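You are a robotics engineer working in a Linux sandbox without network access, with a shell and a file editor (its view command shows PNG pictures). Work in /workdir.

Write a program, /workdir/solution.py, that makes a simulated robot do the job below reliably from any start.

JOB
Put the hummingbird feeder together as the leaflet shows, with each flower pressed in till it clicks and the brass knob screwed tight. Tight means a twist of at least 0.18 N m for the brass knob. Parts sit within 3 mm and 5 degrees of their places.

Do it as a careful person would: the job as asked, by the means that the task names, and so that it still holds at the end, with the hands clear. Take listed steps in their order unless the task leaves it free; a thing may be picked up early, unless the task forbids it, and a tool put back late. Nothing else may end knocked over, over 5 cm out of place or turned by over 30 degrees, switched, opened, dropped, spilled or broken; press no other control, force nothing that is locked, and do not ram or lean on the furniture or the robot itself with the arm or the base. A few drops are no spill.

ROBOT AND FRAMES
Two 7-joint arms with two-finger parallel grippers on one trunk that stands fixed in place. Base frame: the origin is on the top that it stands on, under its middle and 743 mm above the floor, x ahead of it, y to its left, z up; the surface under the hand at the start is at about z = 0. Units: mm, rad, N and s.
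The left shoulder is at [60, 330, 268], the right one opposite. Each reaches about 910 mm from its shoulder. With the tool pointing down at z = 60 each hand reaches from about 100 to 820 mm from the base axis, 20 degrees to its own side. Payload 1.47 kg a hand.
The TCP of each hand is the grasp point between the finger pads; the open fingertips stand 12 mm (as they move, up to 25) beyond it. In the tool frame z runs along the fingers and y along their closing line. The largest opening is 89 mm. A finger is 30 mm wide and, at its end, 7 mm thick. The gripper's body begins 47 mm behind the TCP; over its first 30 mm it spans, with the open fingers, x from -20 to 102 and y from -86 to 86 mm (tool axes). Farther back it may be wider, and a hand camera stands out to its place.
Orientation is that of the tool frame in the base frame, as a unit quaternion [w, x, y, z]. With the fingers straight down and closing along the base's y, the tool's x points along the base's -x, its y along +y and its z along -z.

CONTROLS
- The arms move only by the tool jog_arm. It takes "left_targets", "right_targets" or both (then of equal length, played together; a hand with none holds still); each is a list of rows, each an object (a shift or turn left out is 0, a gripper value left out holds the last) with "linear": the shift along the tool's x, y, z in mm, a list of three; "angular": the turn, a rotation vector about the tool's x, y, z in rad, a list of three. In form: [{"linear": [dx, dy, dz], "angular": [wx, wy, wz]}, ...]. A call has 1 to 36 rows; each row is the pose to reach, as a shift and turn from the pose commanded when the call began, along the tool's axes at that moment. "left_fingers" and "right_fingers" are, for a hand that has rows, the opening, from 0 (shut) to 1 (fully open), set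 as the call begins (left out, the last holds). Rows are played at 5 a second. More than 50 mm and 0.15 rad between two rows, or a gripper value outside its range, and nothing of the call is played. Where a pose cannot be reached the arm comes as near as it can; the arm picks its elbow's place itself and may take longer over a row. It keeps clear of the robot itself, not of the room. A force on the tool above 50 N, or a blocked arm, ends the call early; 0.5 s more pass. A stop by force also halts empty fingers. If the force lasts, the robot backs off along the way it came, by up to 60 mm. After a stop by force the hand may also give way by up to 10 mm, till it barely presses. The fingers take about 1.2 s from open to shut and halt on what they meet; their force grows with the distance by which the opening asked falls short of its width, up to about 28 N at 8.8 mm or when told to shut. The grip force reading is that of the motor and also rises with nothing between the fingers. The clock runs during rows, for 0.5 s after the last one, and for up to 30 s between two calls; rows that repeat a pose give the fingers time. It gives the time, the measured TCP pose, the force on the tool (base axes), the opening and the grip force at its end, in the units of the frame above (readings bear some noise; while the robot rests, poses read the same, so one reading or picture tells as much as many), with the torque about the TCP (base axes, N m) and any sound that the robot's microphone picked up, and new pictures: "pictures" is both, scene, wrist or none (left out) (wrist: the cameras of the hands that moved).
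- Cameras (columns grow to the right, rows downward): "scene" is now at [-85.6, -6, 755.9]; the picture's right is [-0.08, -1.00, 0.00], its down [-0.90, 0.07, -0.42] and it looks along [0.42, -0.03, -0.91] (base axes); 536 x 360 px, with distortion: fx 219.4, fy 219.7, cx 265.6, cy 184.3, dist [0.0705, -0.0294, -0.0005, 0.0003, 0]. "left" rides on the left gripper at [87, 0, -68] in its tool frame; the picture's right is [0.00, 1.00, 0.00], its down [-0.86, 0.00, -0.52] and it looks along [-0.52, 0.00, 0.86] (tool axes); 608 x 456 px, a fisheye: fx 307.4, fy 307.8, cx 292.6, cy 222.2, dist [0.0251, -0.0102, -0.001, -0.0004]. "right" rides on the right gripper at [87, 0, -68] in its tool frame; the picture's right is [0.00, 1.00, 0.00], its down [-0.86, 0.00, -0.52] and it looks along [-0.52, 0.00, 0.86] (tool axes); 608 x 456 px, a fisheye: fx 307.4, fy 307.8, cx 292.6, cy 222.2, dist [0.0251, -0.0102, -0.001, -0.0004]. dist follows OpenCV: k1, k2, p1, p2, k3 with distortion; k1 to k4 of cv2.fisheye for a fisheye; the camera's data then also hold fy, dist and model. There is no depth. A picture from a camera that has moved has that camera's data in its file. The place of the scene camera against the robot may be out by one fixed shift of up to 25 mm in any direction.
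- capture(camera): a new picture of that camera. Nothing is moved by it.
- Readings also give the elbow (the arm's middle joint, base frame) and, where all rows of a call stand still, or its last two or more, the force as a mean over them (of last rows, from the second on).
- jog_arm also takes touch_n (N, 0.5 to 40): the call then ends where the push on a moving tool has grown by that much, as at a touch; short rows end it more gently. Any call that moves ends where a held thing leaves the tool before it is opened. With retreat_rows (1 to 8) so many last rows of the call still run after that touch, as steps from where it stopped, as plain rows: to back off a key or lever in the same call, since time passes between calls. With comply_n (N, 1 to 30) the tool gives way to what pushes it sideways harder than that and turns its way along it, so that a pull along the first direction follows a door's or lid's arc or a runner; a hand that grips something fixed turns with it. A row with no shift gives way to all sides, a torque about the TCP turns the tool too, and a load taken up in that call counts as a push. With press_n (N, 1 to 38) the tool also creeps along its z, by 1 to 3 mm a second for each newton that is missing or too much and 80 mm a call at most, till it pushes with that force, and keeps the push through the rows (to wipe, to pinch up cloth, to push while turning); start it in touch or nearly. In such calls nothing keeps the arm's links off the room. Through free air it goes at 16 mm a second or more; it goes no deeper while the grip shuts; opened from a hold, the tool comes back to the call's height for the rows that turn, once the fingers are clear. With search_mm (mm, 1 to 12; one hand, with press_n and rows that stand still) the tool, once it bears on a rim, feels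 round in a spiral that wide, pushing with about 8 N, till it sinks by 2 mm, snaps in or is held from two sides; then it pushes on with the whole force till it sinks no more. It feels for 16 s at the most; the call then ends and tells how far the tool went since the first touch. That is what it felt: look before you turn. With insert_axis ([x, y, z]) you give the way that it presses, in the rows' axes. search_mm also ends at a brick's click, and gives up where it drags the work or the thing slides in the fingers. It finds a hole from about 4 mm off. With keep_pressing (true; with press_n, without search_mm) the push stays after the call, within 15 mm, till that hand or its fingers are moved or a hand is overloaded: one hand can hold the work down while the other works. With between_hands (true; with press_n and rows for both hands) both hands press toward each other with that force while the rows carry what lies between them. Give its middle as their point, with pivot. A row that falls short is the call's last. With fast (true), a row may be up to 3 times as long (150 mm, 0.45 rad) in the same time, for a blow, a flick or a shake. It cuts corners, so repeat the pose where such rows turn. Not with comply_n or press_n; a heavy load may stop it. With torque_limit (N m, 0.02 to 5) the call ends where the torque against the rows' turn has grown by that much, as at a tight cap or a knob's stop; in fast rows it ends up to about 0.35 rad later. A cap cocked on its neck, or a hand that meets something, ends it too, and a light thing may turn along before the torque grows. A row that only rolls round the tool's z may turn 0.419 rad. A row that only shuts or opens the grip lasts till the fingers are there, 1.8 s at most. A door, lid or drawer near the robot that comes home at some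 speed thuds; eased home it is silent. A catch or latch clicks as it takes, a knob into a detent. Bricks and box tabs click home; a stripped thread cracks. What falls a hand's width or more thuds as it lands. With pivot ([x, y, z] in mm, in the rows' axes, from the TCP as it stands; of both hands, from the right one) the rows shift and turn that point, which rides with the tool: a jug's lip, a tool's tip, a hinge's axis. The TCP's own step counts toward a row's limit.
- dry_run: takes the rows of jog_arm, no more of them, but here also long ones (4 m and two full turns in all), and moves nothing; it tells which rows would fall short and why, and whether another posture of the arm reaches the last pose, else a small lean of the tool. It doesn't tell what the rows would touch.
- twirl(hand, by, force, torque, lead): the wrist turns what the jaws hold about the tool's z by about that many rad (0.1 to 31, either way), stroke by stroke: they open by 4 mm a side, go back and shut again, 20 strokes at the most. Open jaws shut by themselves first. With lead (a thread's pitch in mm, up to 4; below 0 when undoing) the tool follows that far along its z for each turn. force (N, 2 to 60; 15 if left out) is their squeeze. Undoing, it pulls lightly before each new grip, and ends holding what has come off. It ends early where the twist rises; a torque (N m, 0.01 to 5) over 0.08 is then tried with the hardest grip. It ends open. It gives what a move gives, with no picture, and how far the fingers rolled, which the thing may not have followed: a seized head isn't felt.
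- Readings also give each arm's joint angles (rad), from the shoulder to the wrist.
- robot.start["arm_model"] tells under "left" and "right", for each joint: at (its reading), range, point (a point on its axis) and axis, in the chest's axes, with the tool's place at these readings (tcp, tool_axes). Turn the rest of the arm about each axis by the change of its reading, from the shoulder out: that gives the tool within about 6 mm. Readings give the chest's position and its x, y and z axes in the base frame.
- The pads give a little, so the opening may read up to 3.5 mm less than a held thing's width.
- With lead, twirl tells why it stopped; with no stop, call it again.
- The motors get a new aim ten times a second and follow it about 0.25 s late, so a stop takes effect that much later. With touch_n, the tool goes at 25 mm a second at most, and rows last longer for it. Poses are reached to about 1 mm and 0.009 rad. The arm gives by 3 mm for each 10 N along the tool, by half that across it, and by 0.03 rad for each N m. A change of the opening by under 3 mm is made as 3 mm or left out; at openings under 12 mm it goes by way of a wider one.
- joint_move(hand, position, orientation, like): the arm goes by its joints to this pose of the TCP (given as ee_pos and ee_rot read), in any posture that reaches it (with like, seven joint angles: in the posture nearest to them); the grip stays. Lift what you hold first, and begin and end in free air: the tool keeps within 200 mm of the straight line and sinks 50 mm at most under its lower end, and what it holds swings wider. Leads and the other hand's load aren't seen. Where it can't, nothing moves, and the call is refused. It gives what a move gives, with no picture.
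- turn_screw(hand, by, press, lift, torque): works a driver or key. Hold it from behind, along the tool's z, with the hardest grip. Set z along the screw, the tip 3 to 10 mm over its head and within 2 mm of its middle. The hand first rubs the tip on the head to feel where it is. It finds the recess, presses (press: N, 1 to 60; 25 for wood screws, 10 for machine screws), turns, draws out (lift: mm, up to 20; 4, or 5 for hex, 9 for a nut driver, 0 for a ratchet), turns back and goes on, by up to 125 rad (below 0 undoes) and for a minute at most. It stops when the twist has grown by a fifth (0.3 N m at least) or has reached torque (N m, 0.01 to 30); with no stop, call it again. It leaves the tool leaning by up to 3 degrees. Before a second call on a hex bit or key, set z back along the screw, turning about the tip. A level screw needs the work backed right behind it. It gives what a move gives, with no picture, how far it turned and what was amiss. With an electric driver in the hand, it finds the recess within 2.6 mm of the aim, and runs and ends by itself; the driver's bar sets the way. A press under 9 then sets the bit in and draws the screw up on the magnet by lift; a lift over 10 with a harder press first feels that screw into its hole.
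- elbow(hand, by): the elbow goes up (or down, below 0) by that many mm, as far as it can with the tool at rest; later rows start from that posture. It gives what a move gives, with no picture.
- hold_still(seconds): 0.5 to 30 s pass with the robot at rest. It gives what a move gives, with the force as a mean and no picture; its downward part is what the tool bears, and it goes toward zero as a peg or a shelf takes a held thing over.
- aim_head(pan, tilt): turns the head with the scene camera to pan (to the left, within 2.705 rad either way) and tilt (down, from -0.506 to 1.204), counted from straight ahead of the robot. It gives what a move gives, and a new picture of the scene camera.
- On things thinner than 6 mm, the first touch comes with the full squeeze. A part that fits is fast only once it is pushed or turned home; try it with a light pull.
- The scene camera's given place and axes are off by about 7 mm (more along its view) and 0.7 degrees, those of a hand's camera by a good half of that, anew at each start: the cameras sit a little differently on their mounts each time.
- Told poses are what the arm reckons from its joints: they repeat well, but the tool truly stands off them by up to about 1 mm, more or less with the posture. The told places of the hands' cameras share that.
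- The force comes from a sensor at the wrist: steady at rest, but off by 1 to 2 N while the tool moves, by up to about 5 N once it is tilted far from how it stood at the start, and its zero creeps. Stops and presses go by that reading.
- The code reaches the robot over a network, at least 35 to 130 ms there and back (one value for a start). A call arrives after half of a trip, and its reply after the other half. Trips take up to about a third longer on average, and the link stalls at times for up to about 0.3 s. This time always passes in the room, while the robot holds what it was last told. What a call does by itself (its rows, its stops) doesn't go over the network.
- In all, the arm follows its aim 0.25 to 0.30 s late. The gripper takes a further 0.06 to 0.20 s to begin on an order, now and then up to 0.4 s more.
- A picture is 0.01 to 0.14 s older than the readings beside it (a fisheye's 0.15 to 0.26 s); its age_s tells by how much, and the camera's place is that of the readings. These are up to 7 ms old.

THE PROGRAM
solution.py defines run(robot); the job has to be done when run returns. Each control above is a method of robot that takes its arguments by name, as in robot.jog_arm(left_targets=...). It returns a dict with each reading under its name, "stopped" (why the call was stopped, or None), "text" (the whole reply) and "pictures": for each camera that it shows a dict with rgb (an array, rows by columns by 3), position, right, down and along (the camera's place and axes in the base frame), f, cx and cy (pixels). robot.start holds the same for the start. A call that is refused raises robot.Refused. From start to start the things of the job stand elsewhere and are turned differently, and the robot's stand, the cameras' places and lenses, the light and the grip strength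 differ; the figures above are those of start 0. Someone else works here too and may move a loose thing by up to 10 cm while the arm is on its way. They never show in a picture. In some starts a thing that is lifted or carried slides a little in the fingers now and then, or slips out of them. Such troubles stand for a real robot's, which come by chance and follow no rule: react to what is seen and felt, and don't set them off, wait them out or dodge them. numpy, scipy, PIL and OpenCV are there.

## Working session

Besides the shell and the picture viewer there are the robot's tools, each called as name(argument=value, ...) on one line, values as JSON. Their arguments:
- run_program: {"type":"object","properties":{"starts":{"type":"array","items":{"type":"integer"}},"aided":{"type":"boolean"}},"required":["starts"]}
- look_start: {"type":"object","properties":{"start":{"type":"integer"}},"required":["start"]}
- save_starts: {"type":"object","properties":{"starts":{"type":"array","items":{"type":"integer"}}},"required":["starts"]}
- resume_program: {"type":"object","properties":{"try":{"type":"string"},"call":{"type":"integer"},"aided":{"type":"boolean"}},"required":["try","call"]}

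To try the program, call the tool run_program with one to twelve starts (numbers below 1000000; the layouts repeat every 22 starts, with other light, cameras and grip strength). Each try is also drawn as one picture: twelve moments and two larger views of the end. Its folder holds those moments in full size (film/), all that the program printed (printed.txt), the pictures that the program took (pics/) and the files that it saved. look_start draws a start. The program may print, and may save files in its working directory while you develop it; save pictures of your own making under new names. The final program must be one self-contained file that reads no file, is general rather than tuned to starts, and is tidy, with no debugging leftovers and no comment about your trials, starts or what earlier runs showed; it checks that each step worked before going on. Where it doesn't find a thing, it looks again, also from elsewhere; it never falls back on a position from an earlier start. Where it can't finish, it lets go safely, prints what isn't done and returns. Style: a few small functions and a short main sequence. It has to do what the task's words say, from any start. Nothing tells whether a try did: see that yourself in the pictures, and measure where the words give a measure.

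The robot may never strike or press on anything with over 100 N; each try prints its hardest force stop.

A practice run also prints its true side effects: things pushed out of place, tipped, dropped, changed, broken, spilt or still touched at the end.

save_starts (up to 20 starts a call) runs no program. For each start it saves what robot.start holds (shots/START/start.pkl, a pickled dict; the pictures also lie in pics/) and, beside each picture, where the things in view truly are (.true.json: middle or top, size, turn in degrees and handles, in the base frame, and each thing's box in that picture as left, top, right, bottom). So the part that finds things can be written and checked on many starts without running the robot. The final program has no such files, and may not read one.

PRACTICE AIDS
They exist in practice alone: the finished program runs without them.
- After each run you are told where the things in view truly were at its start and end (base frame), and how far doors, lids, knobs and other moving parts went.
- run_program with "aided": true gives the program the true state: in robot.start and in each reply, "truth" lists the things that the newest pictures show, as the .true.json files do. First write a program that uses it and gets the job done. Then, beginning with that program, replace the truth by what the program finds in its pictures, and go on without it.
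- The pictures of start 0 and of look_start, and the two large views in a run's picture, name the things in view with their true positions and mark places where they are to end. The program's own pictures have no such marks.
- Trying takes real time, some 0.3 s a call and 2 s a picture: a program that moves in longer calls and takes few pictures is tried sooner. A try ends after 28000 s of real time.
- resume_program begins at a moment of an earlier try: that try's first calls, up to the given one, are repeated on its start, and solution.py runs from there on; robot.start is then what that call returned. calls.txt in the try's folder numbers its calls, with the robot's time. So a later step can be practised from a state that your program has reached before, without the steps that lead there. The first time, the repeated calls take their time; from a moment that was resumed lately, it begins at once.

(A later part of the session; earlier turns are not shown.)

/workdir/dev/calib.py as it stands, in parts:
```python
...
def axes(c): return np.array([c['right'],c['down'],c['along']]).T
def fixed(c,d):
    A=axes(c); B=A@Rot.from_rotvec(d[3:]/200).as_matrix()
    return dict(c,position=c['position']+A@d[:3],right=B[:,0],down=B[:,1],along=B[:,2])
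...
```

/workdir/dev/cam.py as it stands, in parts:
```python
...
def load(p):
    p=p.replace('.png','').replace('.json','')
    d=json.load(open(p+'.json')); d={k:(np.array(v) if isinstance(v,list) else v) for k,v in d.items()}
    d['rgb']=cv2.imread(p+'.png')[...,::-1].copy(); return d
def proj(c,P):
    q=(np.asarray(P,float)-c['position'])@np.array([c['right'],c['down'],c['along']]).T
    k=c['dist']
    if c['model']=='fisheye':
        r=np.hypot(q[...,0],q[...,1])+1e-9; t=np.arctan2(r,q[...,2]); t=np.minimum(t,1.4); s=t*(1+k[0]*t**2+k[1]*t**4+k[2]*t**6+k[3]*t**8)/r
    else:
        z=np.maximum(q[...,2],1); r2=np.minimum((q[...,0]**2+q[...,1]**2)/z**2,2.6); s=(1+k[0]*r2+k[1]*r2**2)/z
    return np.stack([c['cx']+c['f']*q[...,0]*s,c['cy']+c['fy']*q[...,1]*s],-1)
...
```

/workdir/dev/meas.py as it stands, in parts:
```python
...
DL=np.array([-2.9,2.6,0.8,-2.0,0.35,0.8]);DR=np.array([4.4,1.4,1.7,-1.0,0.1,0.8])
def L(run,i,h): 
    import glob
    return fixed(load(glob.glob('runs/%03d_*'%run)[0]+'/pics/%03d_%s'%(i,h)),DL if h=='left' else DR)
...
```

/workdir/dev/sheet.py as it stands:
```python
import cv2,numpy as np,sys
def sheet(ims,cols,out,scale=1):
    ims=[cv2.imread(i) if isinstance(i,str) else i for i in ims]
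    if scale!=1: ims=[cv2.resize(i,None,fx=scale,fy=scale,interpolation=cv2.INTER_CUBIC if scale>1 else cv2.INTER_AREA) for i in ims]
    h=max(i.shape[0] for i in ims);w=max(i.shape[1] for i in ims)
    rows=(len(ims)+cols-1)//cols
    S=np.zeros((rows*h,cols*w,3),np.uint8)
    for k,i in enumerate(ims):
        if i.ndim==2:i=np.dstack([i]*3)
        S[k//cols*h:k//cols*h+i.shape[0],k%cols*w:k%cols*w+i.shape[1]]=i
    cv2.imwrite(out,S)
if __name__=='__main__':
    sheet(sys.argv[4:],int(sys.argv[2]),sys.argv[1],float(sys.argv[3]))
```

```bash
cd /workdir; D=$(ls -d runs/* | tail -1); head -36 $D/printed.txt; ls $D/pics/*.png | xargs -n1 basename | tr '\n' ' '
```

```text
grip 114.0 [264.7, -59.8, 188.9] F [0.2, 0.7, -0.1] Tz 0.0 w 29.6 28.4
search 123.0 [265.6, -59.9, 162.5] F [-0.5, -0.1, 0.2] Tz 0.0 w 29.6 27.5 the right tool went since the first touch: [0.5, -0.9, -0.5] stopped in row 2 (right hand): it sank and bears again, or is held from two sides; the commanded pose is now the measured one
open 124.2 [265.6, -60.0, 162.4] F [0.0, -0.1, -0.2] Tz 0.0 w 44.0 0.1
[('r foot', [265.0, -60.0, 84.0], -93.0, 0), ('t moat', [265.0, -60.0, 75.0], 22.0, 0), (' basin', [265.0, -60.0, 109.0], -88.0, 0), (' cover', [266.0, -60.0, 137.0], 80.0, 0)]
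above [[0.5, -0.4, -0.3], [-0.4, -0.4, -0.1], [0.9, 0.6, 1.2]] [-0.4 -0.7 -1. ]
down 135.9 [383.6, 425.3, 36.2] F [-0.3, -0.1, -0.1] Tz 0.01 w 44.4 0.0
grip 137.3 [383.6, 425.2, 36.7] F [-0.2, -0.2, 0.3] Tz 0.01 w 28.7 27.9
over [[-0.4, 0.0, 0.7], [-0.3, -0.1, 0.4], [0.5, 0.1, -0.4]] [-0.7  0.  -0.4]
touch 149.9 [274.9, -11.1, 158.5] F [-0.5, 0.4, 1.3] Tz 0.0 w 28.7 27.5 stopped in row 13 (left hand): touch
search 157.9 [272.9, -9.2, 156.7] F [-0.7, -0.6, 1.1] Tz 0.0 w 28.7 27.6 the left tool went since the first touch: [-3.1, 2.2, -1.1] heard: snap stopped in row 2 (left hand): it sank and bears again, or is held from two sides; the commanded pose is now the measured one
press 159.7 [276.1, -10.0, 154.5] F [-0.4, 8.8, 23.1] Tz -0.03 w 28.7 27.7
pull 161.8 [276.2, -10.0, 154.5] F [1.3, 7.4, 19.5] Tz 0.02 w 28.7 28.2
open 163.4 [275.9, -9.9, 154.7] F [-0.1, -0.1, 0.0] Tz 0.01 w 37.2 0.1
STOP 164.8 [272.2, -10.3, 230.3] F [0.0, 0.1, -0.2] Tz 0.01 w 37.2 0.0
[('r foot', [265.0, -60.0, 84.0], -93.0, 0), ('t moat', [265.0, -59.0, 75.0], 23.0, 1), (' basin', [265.0, -60.0, 109.0], -89.0, 1), (' cover', [265.0, -60.0, 137.0], 78.0, 1), ('flower', [275.0, -11.0, 133.0], -55.0, 1)]
above [[1.1, -0.5, -0.3], [0.2, 0.5, -0.2], [-0.6, -0.7, 0.1]] [-0.5  0.6  0.5]
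down 173.8 [533.9, 222.2, 35.1] F [-0.3, 0.1, 0.0] Tz 0.02 w 44.4 0.0
grip 175.2 [533.0, 222.3, 35.5] F [-0.2, -0.1, 0.3] Tz 0.01 w 28.4 28.2
over [[-0.9, -0.2, -0.8], [0.2, -0.1, 0.0], [0.1, -0.1, -0.1]] [ 0.1 -0.1 -0.1]
touch 185.8 [228.3, -27.3, 163.0] F [-0.4, 0.3, -0.2] Tz 0.01 w 28.4 28.1 stopped in row 11 (left hand): touch
search 195.6 [226.1, -27.3, 155.0] F [-1.1, 0.7, 1.0] Tz 0.01 w 27.5 28.0 the left tool went since the first touch: [-1.8, 0.5, -1.6] heard: snap stopped in row 2 (left hand): it sank and bears again, or is held from two sides; the commanded pose is now the measured one
pull 197.7 [226.5, -27.2, 156.5] F [-0.1, -0.4, -1.4] Tz 0.01 w 27.5 27.4
open 198.9 [226.5, -27.2, 156.5] F [-0.3, -0.1, 0.0] Tz 0.01 w 37.2 0.0
[('r foot', [265.0, -60.0, 84.0], -93.0, 0), ('t moat', [265.0, -60.0, 75.0], 23.0, 0), (' basin', [265.0, -60.0, 109.0], -87.0, 0), (' cover', [265.0, -60.0, 137.0], 80.0, 0), ('flower', [274.0, -10.0, 134.0], -53.0, 0), ('flower', [227.0, -27.0, 134.0], 3.0, 0)]
above [[0.4, 0.4, -0.4], [-0.3, 0.2, -0.4], [-0.2, 0.1, -0.3]] [-0.1 -0.9  0.9]
down 210.1 [500.7, 340.0, 35.4] F [-0.4, 0.1, 0.2] Tz 0.01 w 44.4 0.2
grip 211.5 [500.7, 340.2, 35.4] F [-0.3, 0.0, 0.3] Tz 0.01 w 28.7 28.2
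over [[0.4, -1.1, -1.0], [0.4, 0.1, 0.4], [-0.6, -0.2, 0.5]] [ 0.6 -0.  -0.7]
touch 223.9 [217.8, -76.1, 157.6] F [-0.3, -0.1, 2.1] Tz 0.0 w 28.7 27.8
search 241.1 [218.0, -76.0, 156.3] F [0.4, 1.5, 9.5] Tz 0.02 w 28.7 28.1 the left tool went since the first touch: [-0.2, 0.4, -0.9]
pull 243.2 [217.3, -75.4, 156.7] F [1.4, 0.7, 5.9] Tz 0.01 w 28.7 28.0
open 244.6 [217.4, -75.1, 156.7] F [-0.3, -0.1, 0.2] Tz 0.01 w 37.2 0.1
[('r foot', [265.0, -60.0, 84.0], -93.0, 0), ('t moat', [265.0, -60.0, 75.0], 23.0, 1), (' basin', [265.0, -60.0, 109.0], -89.0, 1), (' cover', [265.0, -59.0, 137.0], 78.0, 1), ('flower', [275.0, -11.0, 134.0], -55.0, 1), ('flower', [228.0, -26.0, 133.0], 2.0, 1), ('flower', [218.0, -75.0, 134.0], 55.0, 1)]
above [[-0.6, 0.1, 0.5], [0.6, 0.2, -0.5], [-0.5, 0.2, 0.7]] [-0.2 -0.9 -0.4]
down 258.0 [464.8, -477.1, 29.2] F [-0.1, -0.3, 0.0] Tz -0.01 w 44.0 0.0
grip 259.4 [464.7, -477.1, 29.3] F [0.0, -0.5, 0.1] Tz 0.0 w 29.2 27.7
099_right.png 100_right.png 105_left.png 112_left.png 115_left.png 117_left.png 122_left.png 128_left.png 132_left.png 136_left.png 143_left.png 146_left.png 148_left.png 152_left.png 156_left.png 160_left.png 163_left.png 171_left.png 173_left.png 175_left.png 181_left.png 185_left.png 189_left.png 193_right.png 201_right.png 204_right.png 207_right.png 211_right.png 214_right.png 217_right.png 220_right.png 222_right.png 
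```

```bash
cd /workdir
python3 - <<'E'
import sys,pickle;sys.path.insert(0,'dev')
from meas import *
for s in (0,1,2):
  d=pickle.load(open(f'shots/{s}/start.pkl','rb'))
  for h in('left','right'):
    c=d['pictures'][h];q=d[h+'_ee_rot'];R=Rot.from_quat([*q[1:],q[0]]).as_matrix()
    print((R.T@(c['position']-d[h+'_ee_pos'])).round(2),(R.T@axes(c)).T.round(4).tolist())
M=np.array([[0,1,0],[-.8562,0,-.5167],[-.5167,0,.8562]]).T
o=[]
for run,i,h in((4,19,'right'),(6,146,'left'),(6,204,'right')):
    c=L(run,i,h); c=fixed(dict(c,position=np.array([86.5,0,-67.6]),right=M[:,0],down=M[:,1],along=M[:,2]),DL if h=='left' else DR)
    im=cv2.resize((255*(c['rgb'][...,::-1]/255.)**.55).astype(np.uint8),None,fx=4,fy=4,interpolation=cv2.INTER_CUBIC)
    w,t=(44.4,12.2) if run==4 else (14.4,25)
    for s in(1,-1):
        for P in ([(15,w,t-40),(15,w,t),(-15,w,t),(-15,w,t-40)],[(15,w+7,t-40),(15,w+7,t),(15,w,t)]):
            P=np.array(P)*[1,s,1];P=np.vstack([np.linspace(a,b,8) for a,b in zip(P,P[1:])])
            for p in proj(c,P): cv2.circle(im,tuple((p*4+1.5).round().astype(int)),1,(0,255,255),-1)
    o.append(im[900:1800,300:2000] if run==4 else im[850:1450,760:1610])
cv2.imwrite('v/a.png',np.vstack([o[0][130:],np.hstack(o[1:])]))
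E
```

```text
[ 8.65e+01 -6.00e-02 -6.76e+01] [[-0.0013, 1.0, -0.0004], [-0.8562, -0.0013, -0.5167], [-0.5167, -0.0004, 0.8562]]
[ 86.07  -0.4  -67.57] [[-0.0015, 1.0, -0.0007], [-0.8563, -0.0017, -0.5164], [-0.5164, -0.0002, 0.8563]]
[ 86.7   0.1 -67.8] [[-0.0002, 1.0, 0.0015], [-0.8565, 0.0007, -0.516], [-0.516, -0.0014, 0.8565]]
[ 86.3   0.9 -67.4] [[-0.0005, 1.0, 0.0014], [-0.8563, 0.0003, -0.5164], [-0.5164, -0.0015, 0.8563]]
[ 8.63e+01  4.00e-02 -6.78e+01] [[-0.0005, 1.0, -0.0004], [-0.8556, -0.0006, -0.5177], [-0.5177, 0.0002, 0.8556]]
[ 86.1  -0.6 -67.6] [[0.001, 1.0, -0.0003], [-0.8553, 0.0007, -0.5183], [-0.5183, 0.0007, 0.8553]]
```

View /workdir/v/a.png

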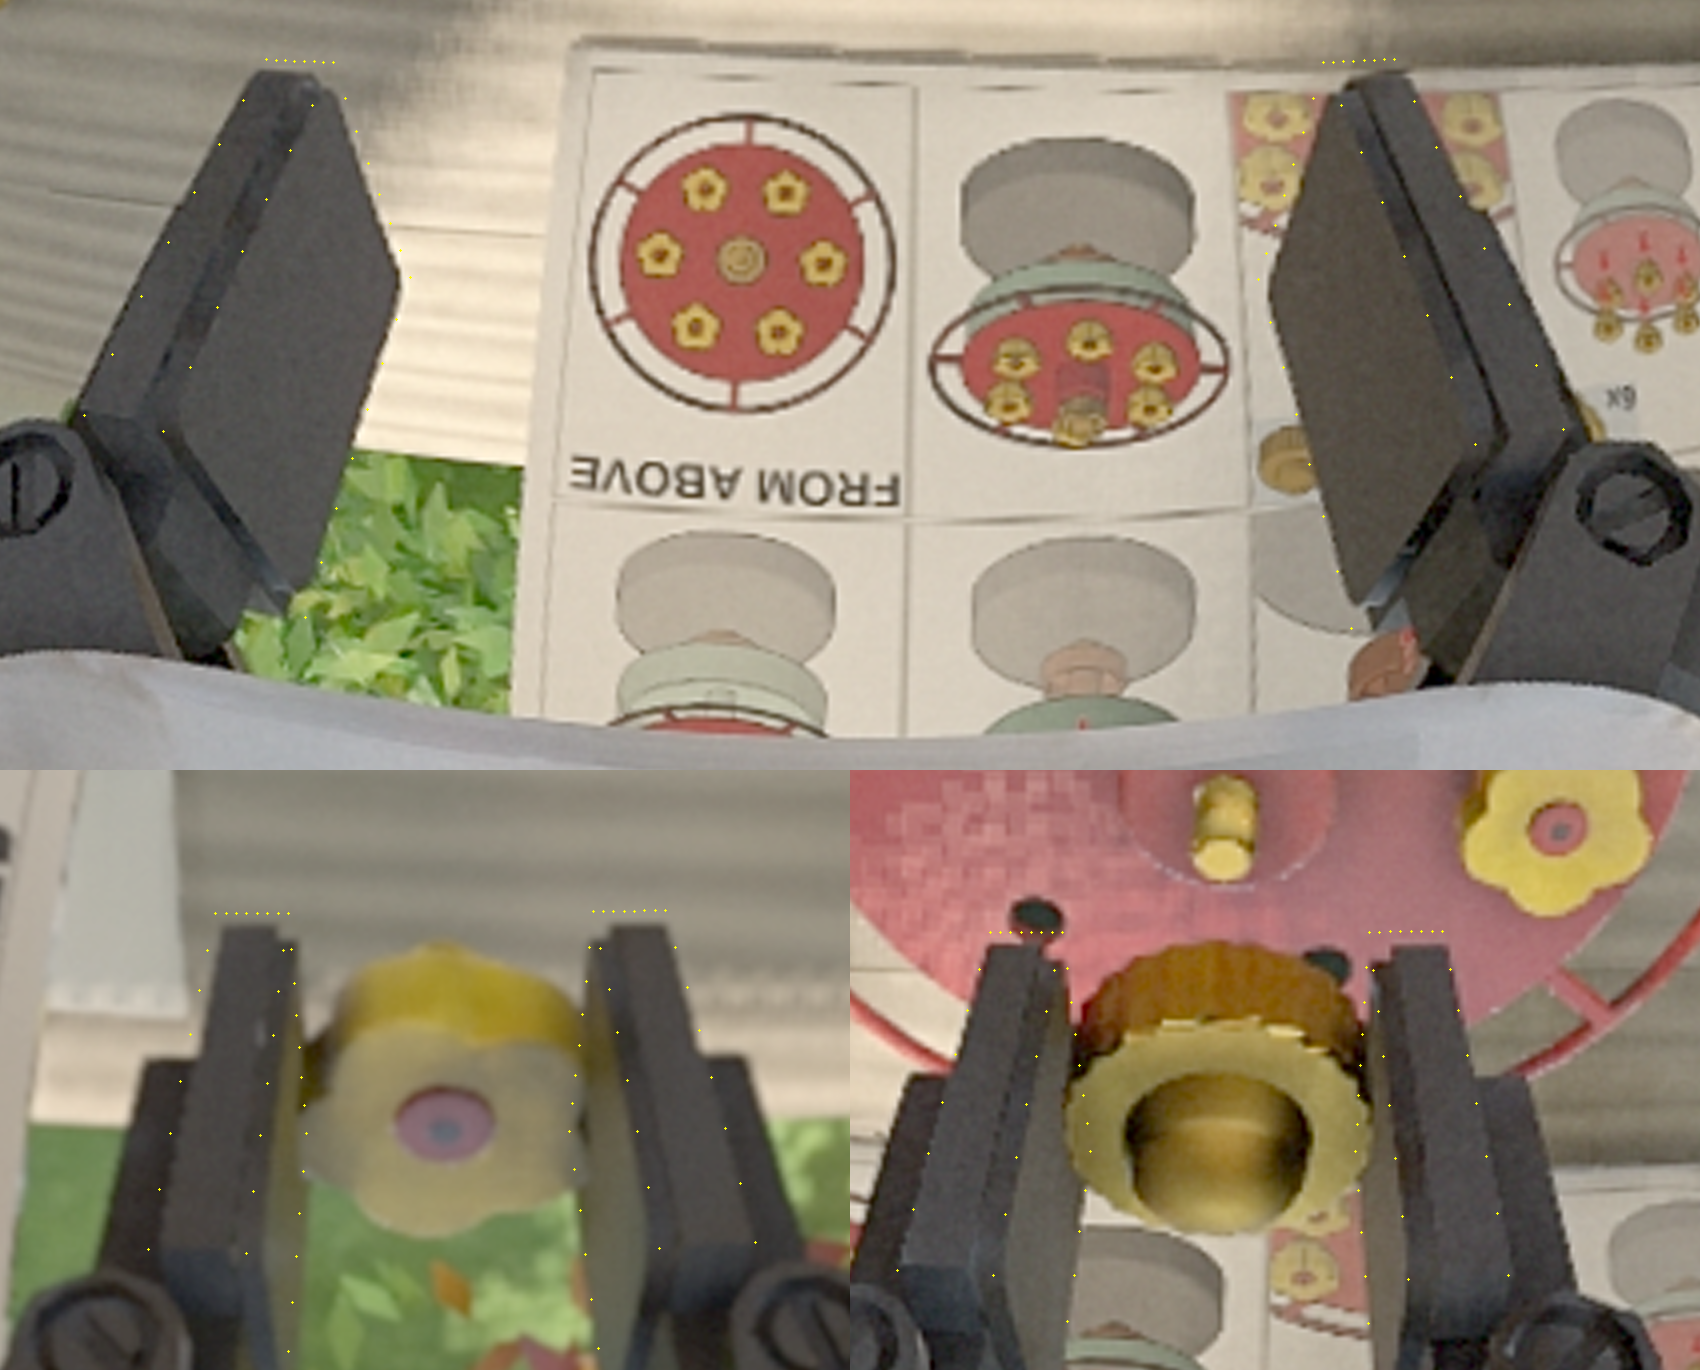

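```bash
cd /workdir; cat > dev/base1.py <<'E'
import numpy as np, cv2, time, json
from scipy.spatial.transform import Rotation
SHOULDER={'left':np.array([60.,330,268]),'right':np.array([60.,-330,268])}
SIDE={'left':1,'right':-1}
def wrap(a): return (a+np.pi)%(2*np.pi)-np.pi
def frame(q):
    T=np.eye(4);T[:3,:3]=Rotation.from_euler('ZYX',[q[3],-q[4],np.pi]).as_matrix();T[:3,3]=q[:3];return T
def polar(h,q):
    d=np.array(q[:2])-SHOULDER[h][:2];a=np.arctan2(d[1],d[0]);return np.array([np.hypot(*d),a,q[2],wrap(q[3]-a),q[4]])
def cart(h,p): return np.array([*(SHOULDER[h][:2]+p[0]*np.array([np.cos(p[1]),np.sin(p[1])])),p[2],p[3]+p[1],p[4]])
class Bot:
    def __init__(s,r): s.r=r;s.last=r.start
    def T(s,h):
        T=np.eye(4);T[:3,:3]=Rotation.from_quat(s.last[h+'_ee_rot'],scalar_first=True).as_matrix();T[:3,3]=s.last[h+'_ee_pos'];return T
    def q(s,h):
        T=s.T(h);e=Rotation.from_matrix(T[:3,:3]).as_euler('ZYX');return np.array([*T[:3,3],e[0],-e[1]])
    def path(s,h,q,H,ds=45,da=.135):
        a,b=polar(h,s.q(h)),polar(h,q)
        j7=SIDE[h]*s.last[h+'_joint angles'][6]; a[3]=j7+wrap(a[3]-j7)
        W=[a,a.copy(),b.copy(),b];W[1][2]=max(H,a[2]);W[2][2]=max(H,b[2]);out=[]
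        for u,v in zip(W,W[1:]):
            c=np.array([cart(h,p) for p in np.linspace(u,v,21)]);d=np.diff(c,axis=0)*20
            n=int(np.ceil(max(np.linalg.norm(d[:,:3],axis=1).max()/ds,np.linalg.norm(d[:,3:],axis=1).max()/da)))
            out+=[cart(h,p) for p in np.linspace(u,v,n+1)[1:]]
        return out
    def rows(s,h,P):
        I=np.linalg.inv(s.T(h));return [dict(linear=D[:3,3].tolist(),angular=Rotation.from_matrix(D[:3,:3]).as_rotvec().tolist()) for D in (I@frame(q) for q in P)]
    def play(s,h,P,w=None,tag=None,**kw):
        for i in range(0,len(P),36):
            a={h+'_targets':s.rows(h,P[i:i+36])}
            if w is not None:a[h+'_fingers']=min(1,w/89)
            s.last=s.r.jog_arm(**a,**kw)
            if s.last['stopped']:break
        if tag or s.last['stopped'] or 'reach' in s.last['text']: show(s,h,tag,P[-1])
    def go(s,h,q,H=0,**kw):
        P=s.path(h,q,H);s.play(h,P+[P[-1]]*2,**kw)
    def dry(s,h,q,H=0): return s.r.dry_run(**{h+'_targets':s.rows(h,s.path(h,q,H,120,.5))})
    def cap(s,h): return s.r.capture(camera=h)
def show(b,h,tag,q=None):
    r=b.last
    extra=[l.replace("the force on the tool changed by as much as was asked; the commanded pose now lies on the row's line, as far along as the tool got",'touch') for l in r['text'].split('\n') if not l.startswith(('left_','right_','chest','head ','clock')) and 'joints allow' not in l]
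    print(tag,r['clock'],r[h+'_ee_pos'],'' if q is None else (b.q(h)-q)[:3].round(1),'F',r[h+'_force'],'w',r[h+'_width'],*extra)
E
cat dev/base1.py > solution.py; cat >> solution.py <<'E'
def run(robot):
    b=Bot(robot); t0=time.time()
    b.go('left',cart('left',[350,.7,320,0,0]),320)
    h='right'
    b.go(h,cart(h,[350,0,260,0,0]),320,tag='home'); print(b.last['right_joint angles'],b.last['left_joint angles'])
    c=b.cap(h)['pictures'][h];print(np.linalg.inv(b.T(h))@[*c['position'],1])
    print(b.dry(h,cart(h,[300,0,100,0,0])));print(b.dry(h,cart(h,[100,0,36,0,0])));print(b.dry(h,cart(h,[800,0,36,0,0])))
    res={}
    for hd in (0,1.1):
      for z in (36,124,156):
        for r in (115,130,150,175,200,230):
            for psi,t in ((0,0),(1.57,0),(-1.57,0),(0,-.35)):
                if hd and z==124: continue
                res[str((hd,z,r,psi,t))]=b.dry(h,cart(h,[r,hd,z,psi,t]))['text']
    print('time',time.time()-t0)
    for xy in ((86,-56),(82,-91),(64,54),(57,99),(88,42),(101,227),(222,400),(112,215),(120,156)):
        hd=polar(h,[*xy,0,0,0])[1]
        for psi,t in ((0,0),(-1.57,0),(-.8,0),(-2.4,0),(0,.4),(-1.57,-.35)):
            res[str((xy,psi,t))]=b.dry(h,[*xy,36,hd+psi,t])['text']
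    json.dump(res,open('dry.json','w')); print('time',time.time()-t0)
    for p in ([130,0,156,0,0],[350,0,200,0,0],[175,.3,124,0,0],[350,0,200,0,0]):
        b.go(h,cart(h,p),tag=str(p));print(b.last['right_joint angles'],b.last['right_elbow'])
    for i in range(6):
        q=cart(h,[350,0,200,0,0]);b.play(h,[q,q],tag='plain')
    for i in range(6):
        q=cart(h,[350+i%2,0,199-i,0,0]);b.play(h,[q,q],tag='touch',touch_n=5)
    b.go(h,[190,-230,300,np.pi*.75-np.pi,-.9],300,tag='mast');b.cap(h)
    b.go(h,[300,-30,300,0,-.7],300,tag='mast');b.cap(h)
    print('time',time.time()-t0)
E
```

```text
(no output)
```

run_program(starts=[4])

```text
start 4: the program ran to its end; ended at 47 s after 200 calls; force stops 0; side effects: none; picture: runs/007_start4/film.png
truly, at the start (base frame, mm): feeder foot middle [561.0, -96.0, 84.0], turned -84.0 degrees; ant moat middle [506.0, 91.0, 17.0], turned -24.0 degrees; nectar basin middle [346.0, -32.0, 17.0], turned 171.0 degrees; feeder cover middle [764.0, -15.0, 17.0], turned -7.0 degrees; feeder flower middle [289.0, -201.0, 13.0], turned 25.0 degrees; feeder flower middle [345.0, 289.0, 13.0], turned 129.0 degrees; feeder flower middle [105.0, -143.0, 13.0], turned -71.0 degrees; feeder flower middle [241.0, 178.0, 13.0], turned 128.0 degrees; feeder flower middle [82.0, -91.0, 13.0], turned -92.0 degrees; feeder flower middle [118.0, 168.0, 13.0], turned 28.0 degrees; brass knob middle [789.0, -161.0, 13.0], turned -127.0 degrees; leaflet middle [598.0, 283.0, 133.0], turned -1.0 degrees; flower holder middle [185.0, 20.0, 9.0], turned 0.0 degrees
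truly, at the end (base frame, mm): feeder foot middle [561.0, -96.0, 84.0], turned -84.0 degrees; ant moat middle [506.0, 91.0, 17.0], turned -24.0 degrees; nectar basin middle [346.0, -32.0, 17.0], turned 171.0 degrees; feeder cover middle [764.0, -15.0, 17.0], turned -7.0 degrees; feeder flower middle [289.0, -201.0, 13.0], turned 25.0 degrees; feeder flower middle [345.0, 289.0, 13.0], turned 129.0 degrees; feeder flower middle [105.0, -143.0, 13.0], turned -71.0 degrees; feeder flower middle [241.0, 178.0, 13.0], turned 128.0 degrees; feeder flower middle [82.0, -91.0, 13.0], turned -92.0 degrees; feeder flower middle [118.0, 168.0, 13.0], turned 28.0 degrees; brass knob middle [789.0, -161.0, 13.0], turned -127.0 degrees; flower holder middle [185.0, 20.0, 9.0], turned 0.0 degrees
; it does with the tool turned by [-0.367, 0.367, 0.0] rad about the base axes)', 'right hand would fall short': 'row 3 (row 3: joint 2, 4 at its end (1 is at the shoulder); short by 71.0 mm and 0.0 rad; no clear posture reaches the last pose from here; it does with the tool turned by [-0.367, 0.367, 0.0] rad about the base axes)', 'pictures': {}}
{'stopped': None, 'text': 'right hand would fall short: row 5 (row 5: the arm is stretched; short by 87.0 mm and 0.0 rad; no clear posture reaches the last pose from here)', 'right hand would fall short': 'row 5 (row 5: the arm is stretched; short by 87.0 mm and 0.0 rad; no clear posture reaches the last pose from here)', 'pictures': {}}
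time 64.06557607650757
time 96.86494517326355
[130, 0, 156, 0, 0] 23.2 [190.0, -329.9, 155.5] [ 0.   0.1 -0.5] F [-0.2, 0.2, -0.7] w 88.9
[0.246, -1.559, -0.225, 3.119, -0.227, 1.578, 0.239] [-221.0, -412.9, 323.0]
[350, 0, 200, 0, 0] 25.2 [410.7, -330.6, 199.3] [ 0.7 -0.6 -0.7] F [-0.1, 0.2, -0.1] w 88.9
[0.45, -0.41, -0.421, 2.494, -0.192, 1.031, 0.159] [4.0, -381.1, 556.0]
[175, 0.3, 124, 0, 0] 27.2 [227.3, -277.3, 124.7] [0.1 1.  0.7] F [-0.3, 0.1, 0.1] w 88.9
[0.482, -1.161, -0.225, 3.121, -0.222, 1.183, 0.182] [-155.1, -455.1, 431.8]
[350, 0, 200, 0, 0] 29.1 [410.0, -329.9, 200.1] [0.  0.1 0.1] F [-0.1, 0.2, -0.6] w 88.9
[0.452, -0.408, -0.419, 2.489, -0.19, 1.04, 0.161] [4.0, -381.1, 556.0]
plain 30.1 [409.8, -329.8, 200.0] [-0.2  0.2  0. ] F [-0.1, 0.4, -0.4] w 88.9
plain 31.1 [409.9, -329.7, 200.1] [-0.1  0.3  0.1] F [0.0, 0.3, -0.4] w 88.9
plain 32.0 [409.9, -329.7, 200.0] [-0.1  0.3  0. ] F [-0.3, 0.4, -0.4] w 88.9
plain 33.0 [410.1, -330.6, 199.9] [ 0.1 -0.6 -0.1] F [0.3, 0.1, -0.3] w 88.9
plain 33.9 [410.2, -329.8, 199.9] [ 0.2  0.2 -0.1] F [-0.3, 0.5, -0.2] w 88.9
plain 34.9 [410.0, -329.8, 199.8] [ 0.   0.2 -0.2] F [-0.4, 0.4, 0.0] w 88.9
touch 35.9 [410.0, -330.7, 199.5] [ 0.  -0.7  0.5] F [-0.2, 0.4, -0.1] w 88.9
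touch 36.8 [410.7, -329.9, 197.7] [-0.3  0.1 -0.3] F [-0.2, 0.2, 0.1] w 88.9
touch 37.9 [410.2, -329.6, 196.8] [ 0.2  0.4 -0.2] F [-0.1, 0.4, -0.1] w 88.9
touch 38.9 [411.2, -329.9, 197.0] [0.2 0.1 1. ] F [-0.3, 0.3, -0.2] w 88.9
touch 39.9 [409.8, -329.9, 194.0] [-0.2  0.1 -1. ] F [-0.4, 0.0, -0.3] w 88.9
touch 40.8 [410.7, -329.9, 194.1] [-0.3  0.1  0.1] F [-0.4, 0.0, -0.3] w 88.9
mast 44.2 [189.6, -230.9, 299.6] [-0.4 -0.9 -0.4] F [-0.5, 0.0, -0.8] w 88.9
mast 46.6 [300.1, -28.9, 299.3] [ 0.1  1.1 -0.7] F [0.2, 0.0, -1.2] w 88.9
time 135.743145942688
```

```bash
cd /workdir; D=$(ls -d runs/* | tail -1); head -14 $D/printed.txt; ls $D; ls $D/pics/*.png | xargs -n1 basename | tr '\n' ' '; python3 dev/sheet.py v/a.png 2 1.2 $(ls $D/pics/*.png | tail -2)
```

```text
home 13.3 [410.0, -330.3, 259.8] [ 0.  -0.3 -0.2] F [-0.1, -0.1, -0.3] w 88.9
[0.452, -0.464, -0.387, 2.358, -0.18, 1.223, 0.162] [-0.517, -0.443, -0.145, 2.197, -0.065, 1.384, 0.065]
[ 85.86485627   0.37186486 -67.37186486   1.        ]
{'stopped': None, 'text': 'every row is in reach', 'every row is in reach': '', 'pictures': {}}
{'stopped': None, 'text': 'right hand would fall short: row 3 (row 3: joint 2, 4 at its end (1 is at the shoulder); short by 71.0 mm and 0.0 rad; no clear posture reaches the last pose from here; it does with the tool turned by [-0.367, 0.367, 0.0] rad about the base axes)', 'right hand would fall short': 'row 3 (row 3: joint 2, 4 at its end (1 is at the shoulder); short by 71.0 mm and 0.0 rad; no clear posture reaches the last pose from here; it does with the tool turned by [-0.367, 0.367, 0.0] rad about the base axes)', 'pictures': {}}
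{'stopped': None, 'text': 'right hand would fall short: row 5 (row 5: the arm is stretched; short by 87.0 mm and 0.0 rad; no clear posture reaches the last pose from here)', 'right hand would fall short': 'row 5 (row 5: the arm is stretched; short by 87.0 mm and 0.0 rad; no clear posture reaches the last pose from here)', 'pictures': {}}
time 64.06557607650757
time 96.86494517326355
[130, 0, 156, 0, 0] 23.2 [190.0, -329.9, 155.5] [ 0.   0.1 -0.5] F [-0.2, 0.2, -0.7] w 88.9
[0.246, -1.559, -0.225, 3.119, -0.227, 1.578, 0.239] [-221.0, -412.9, 323.0]
[350, 0, 200, 0, 0] 25.2 [410.7, -330.6, 199.3] [ 0.7 -0.6 -0.7] F [-0.1, 0.2, -0.1] w 88.9
[0.45, -0.41, -0.421, 2.494, -0.192, 1.031, 0.159] [4.0, -381.1, 556.0]
[175, 0.3, 124, 0, 0] 27.2 [227.3, -277.3, 124.7] [0.1 1.  0.7] F [-0.3, 0.1, 0.1] w 88.9
[0.482, -1.161, -0.225, 3.121, -0.222, 1.183, 0.182] [-155.1, -455.1, 431.8]
calls.txt
dry.json
film
film.png
pics
printed.txt
solution.py
000_left.png 000_right.png 000_scene.png 005_right.png 205_right.png 207_right.png 
```

```bash
cd /workdir; python3 - <<'E'
import json,re,collections
d=json.load(open('runs/007_start4/dry.json'));o=collections.defaultdict(list)
for k,v in d.items():
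    k=eval(k); m=re.search(r'row \d+: (.*?); short by ([\d.]+)',v)
    o[k[:-2]].append('ok' if v.startswith('every row') and len(v)<25 else (m.group(1).replace(' at its end (1 is at the shoulder)','')[:50]+':'+m.group(2)+('*' if 'no clear posture' not in v else '') if m else v))
for k,v in o.items():
    if set(v)!={'ok'}:print(k,v)
E
```

```text
(0, 36, 115) ['joint 2, 4:58.0', 'joint 2, 4:58.0', 'joint 2, 4:58.0', 'ok']
(0, 36, 130) ['joint 2, 4:45.0*', 'joint 2, 4:45.0', 'joint 2, 4:45.0', 'ok']
(0, 36, 150) ['joint 4:29.0*', 'joint 2, 4:25.0', 'joint 2, 4:25.0', 'ok']
(0, 124, 115) ["the arm would meet the robot's body:17.0", "the arm would meet the robot's body:42.0", "the arm would meet the robot's body:42.0", 'ok']
(0, 124, 130) ['ok', "the arm would meet the robot's body:28.0", "the arm would meet the robot's body:30.0", 'ok']
(0, 124, 150) ['ok', "the arm would meet the robot's body:8.0", "the arm would meet the robot's body:8.0*", 'ok']
(0, 156, 115) ["the arm would meet the robot's body:17.0", "the arm would meet the robot's body:39.0", "the arm would meet the robot's body:38.0", 'ok']
(0, 156, 130) ['ok', "the arm would meet the robot's body:23.0", "the arm would meet the robot's body:18.0", 'ok']
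(1.1, 36, 115) ['joint 4:66.0', 'joint 2, 4:4.0', 'joint 4:66.0', 'ok']
(1.1, 36, 130) ['joint 2, 4:49.0*', 'joint 2, 4:50.0', 'joint 2, 4:49.0', 'ok']
(1.1, 36, 150) ['joint 2, 4:30.0*', 'joint 2, 4:30.0', 'joint 2, 4:30.0', 'ok']
(1.1, 156, 115) ["the arm would meet the robot's body:16.0", "the arm would meet the robot's body:38.0", "the arm would meet the robot's body:37.0", 'ok']
(1.1, 156, 130) ['ok', "the arm would meet the robot's body:22.0", "the arm would meet the robot's body:22.0", 'ok']
((86, -56),) ["the arm would meet the robot's body:6.0", 'ok', "the arm would meet the robot's body:9.0", 'ok', "the arm would meet the robot's body:12.0", 'ok']
((82, -91),) ['ok', 'ok', 'ok', 'ok', "the arm would meet the robot's body:67.0*", 'ok']
((64, 54),) ["the arm would meet the robot's body:29.0", "the arm would meet the robot's body:6.0", 'ok', "the arm would meet the robot's body:38.0", "the arm would meet the robot's body:34.0", "the arm would meet the robot's body:9.0"]
((88, 42),) ["the arm would meet the robot's body:11.0", 'ok', 'ok', "the arm would meet the robot's body:17.0", "the arm would meet the robot's body:25.0", 'ok']
((101, 227),) ['the arm would meet the other arm:80.0', 'the arm would meet the other arm:79.0', 'the arm would meet the other arm:79.0', 'the arm would meet the other arm:79.0', "the arm would meet the robot's body:20.0", 'the arm would meet the other arm:24.0']
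((222, 400),) ['the arm is stretched:58.0', 'the arm is stretched:58.0', 'the arm is stretched:58.0', 'the arm is stretched:58.0', 'ok', 'the arm is stretched:106.0']
((112, 215),) ['the arm would meet the other arm:61.0', 'the arm would meet the other arm:61.0', 'the arm would meet the other arm:61.0', 'the arm would meet the other arm:61.0', 'ok', 'ok']
```

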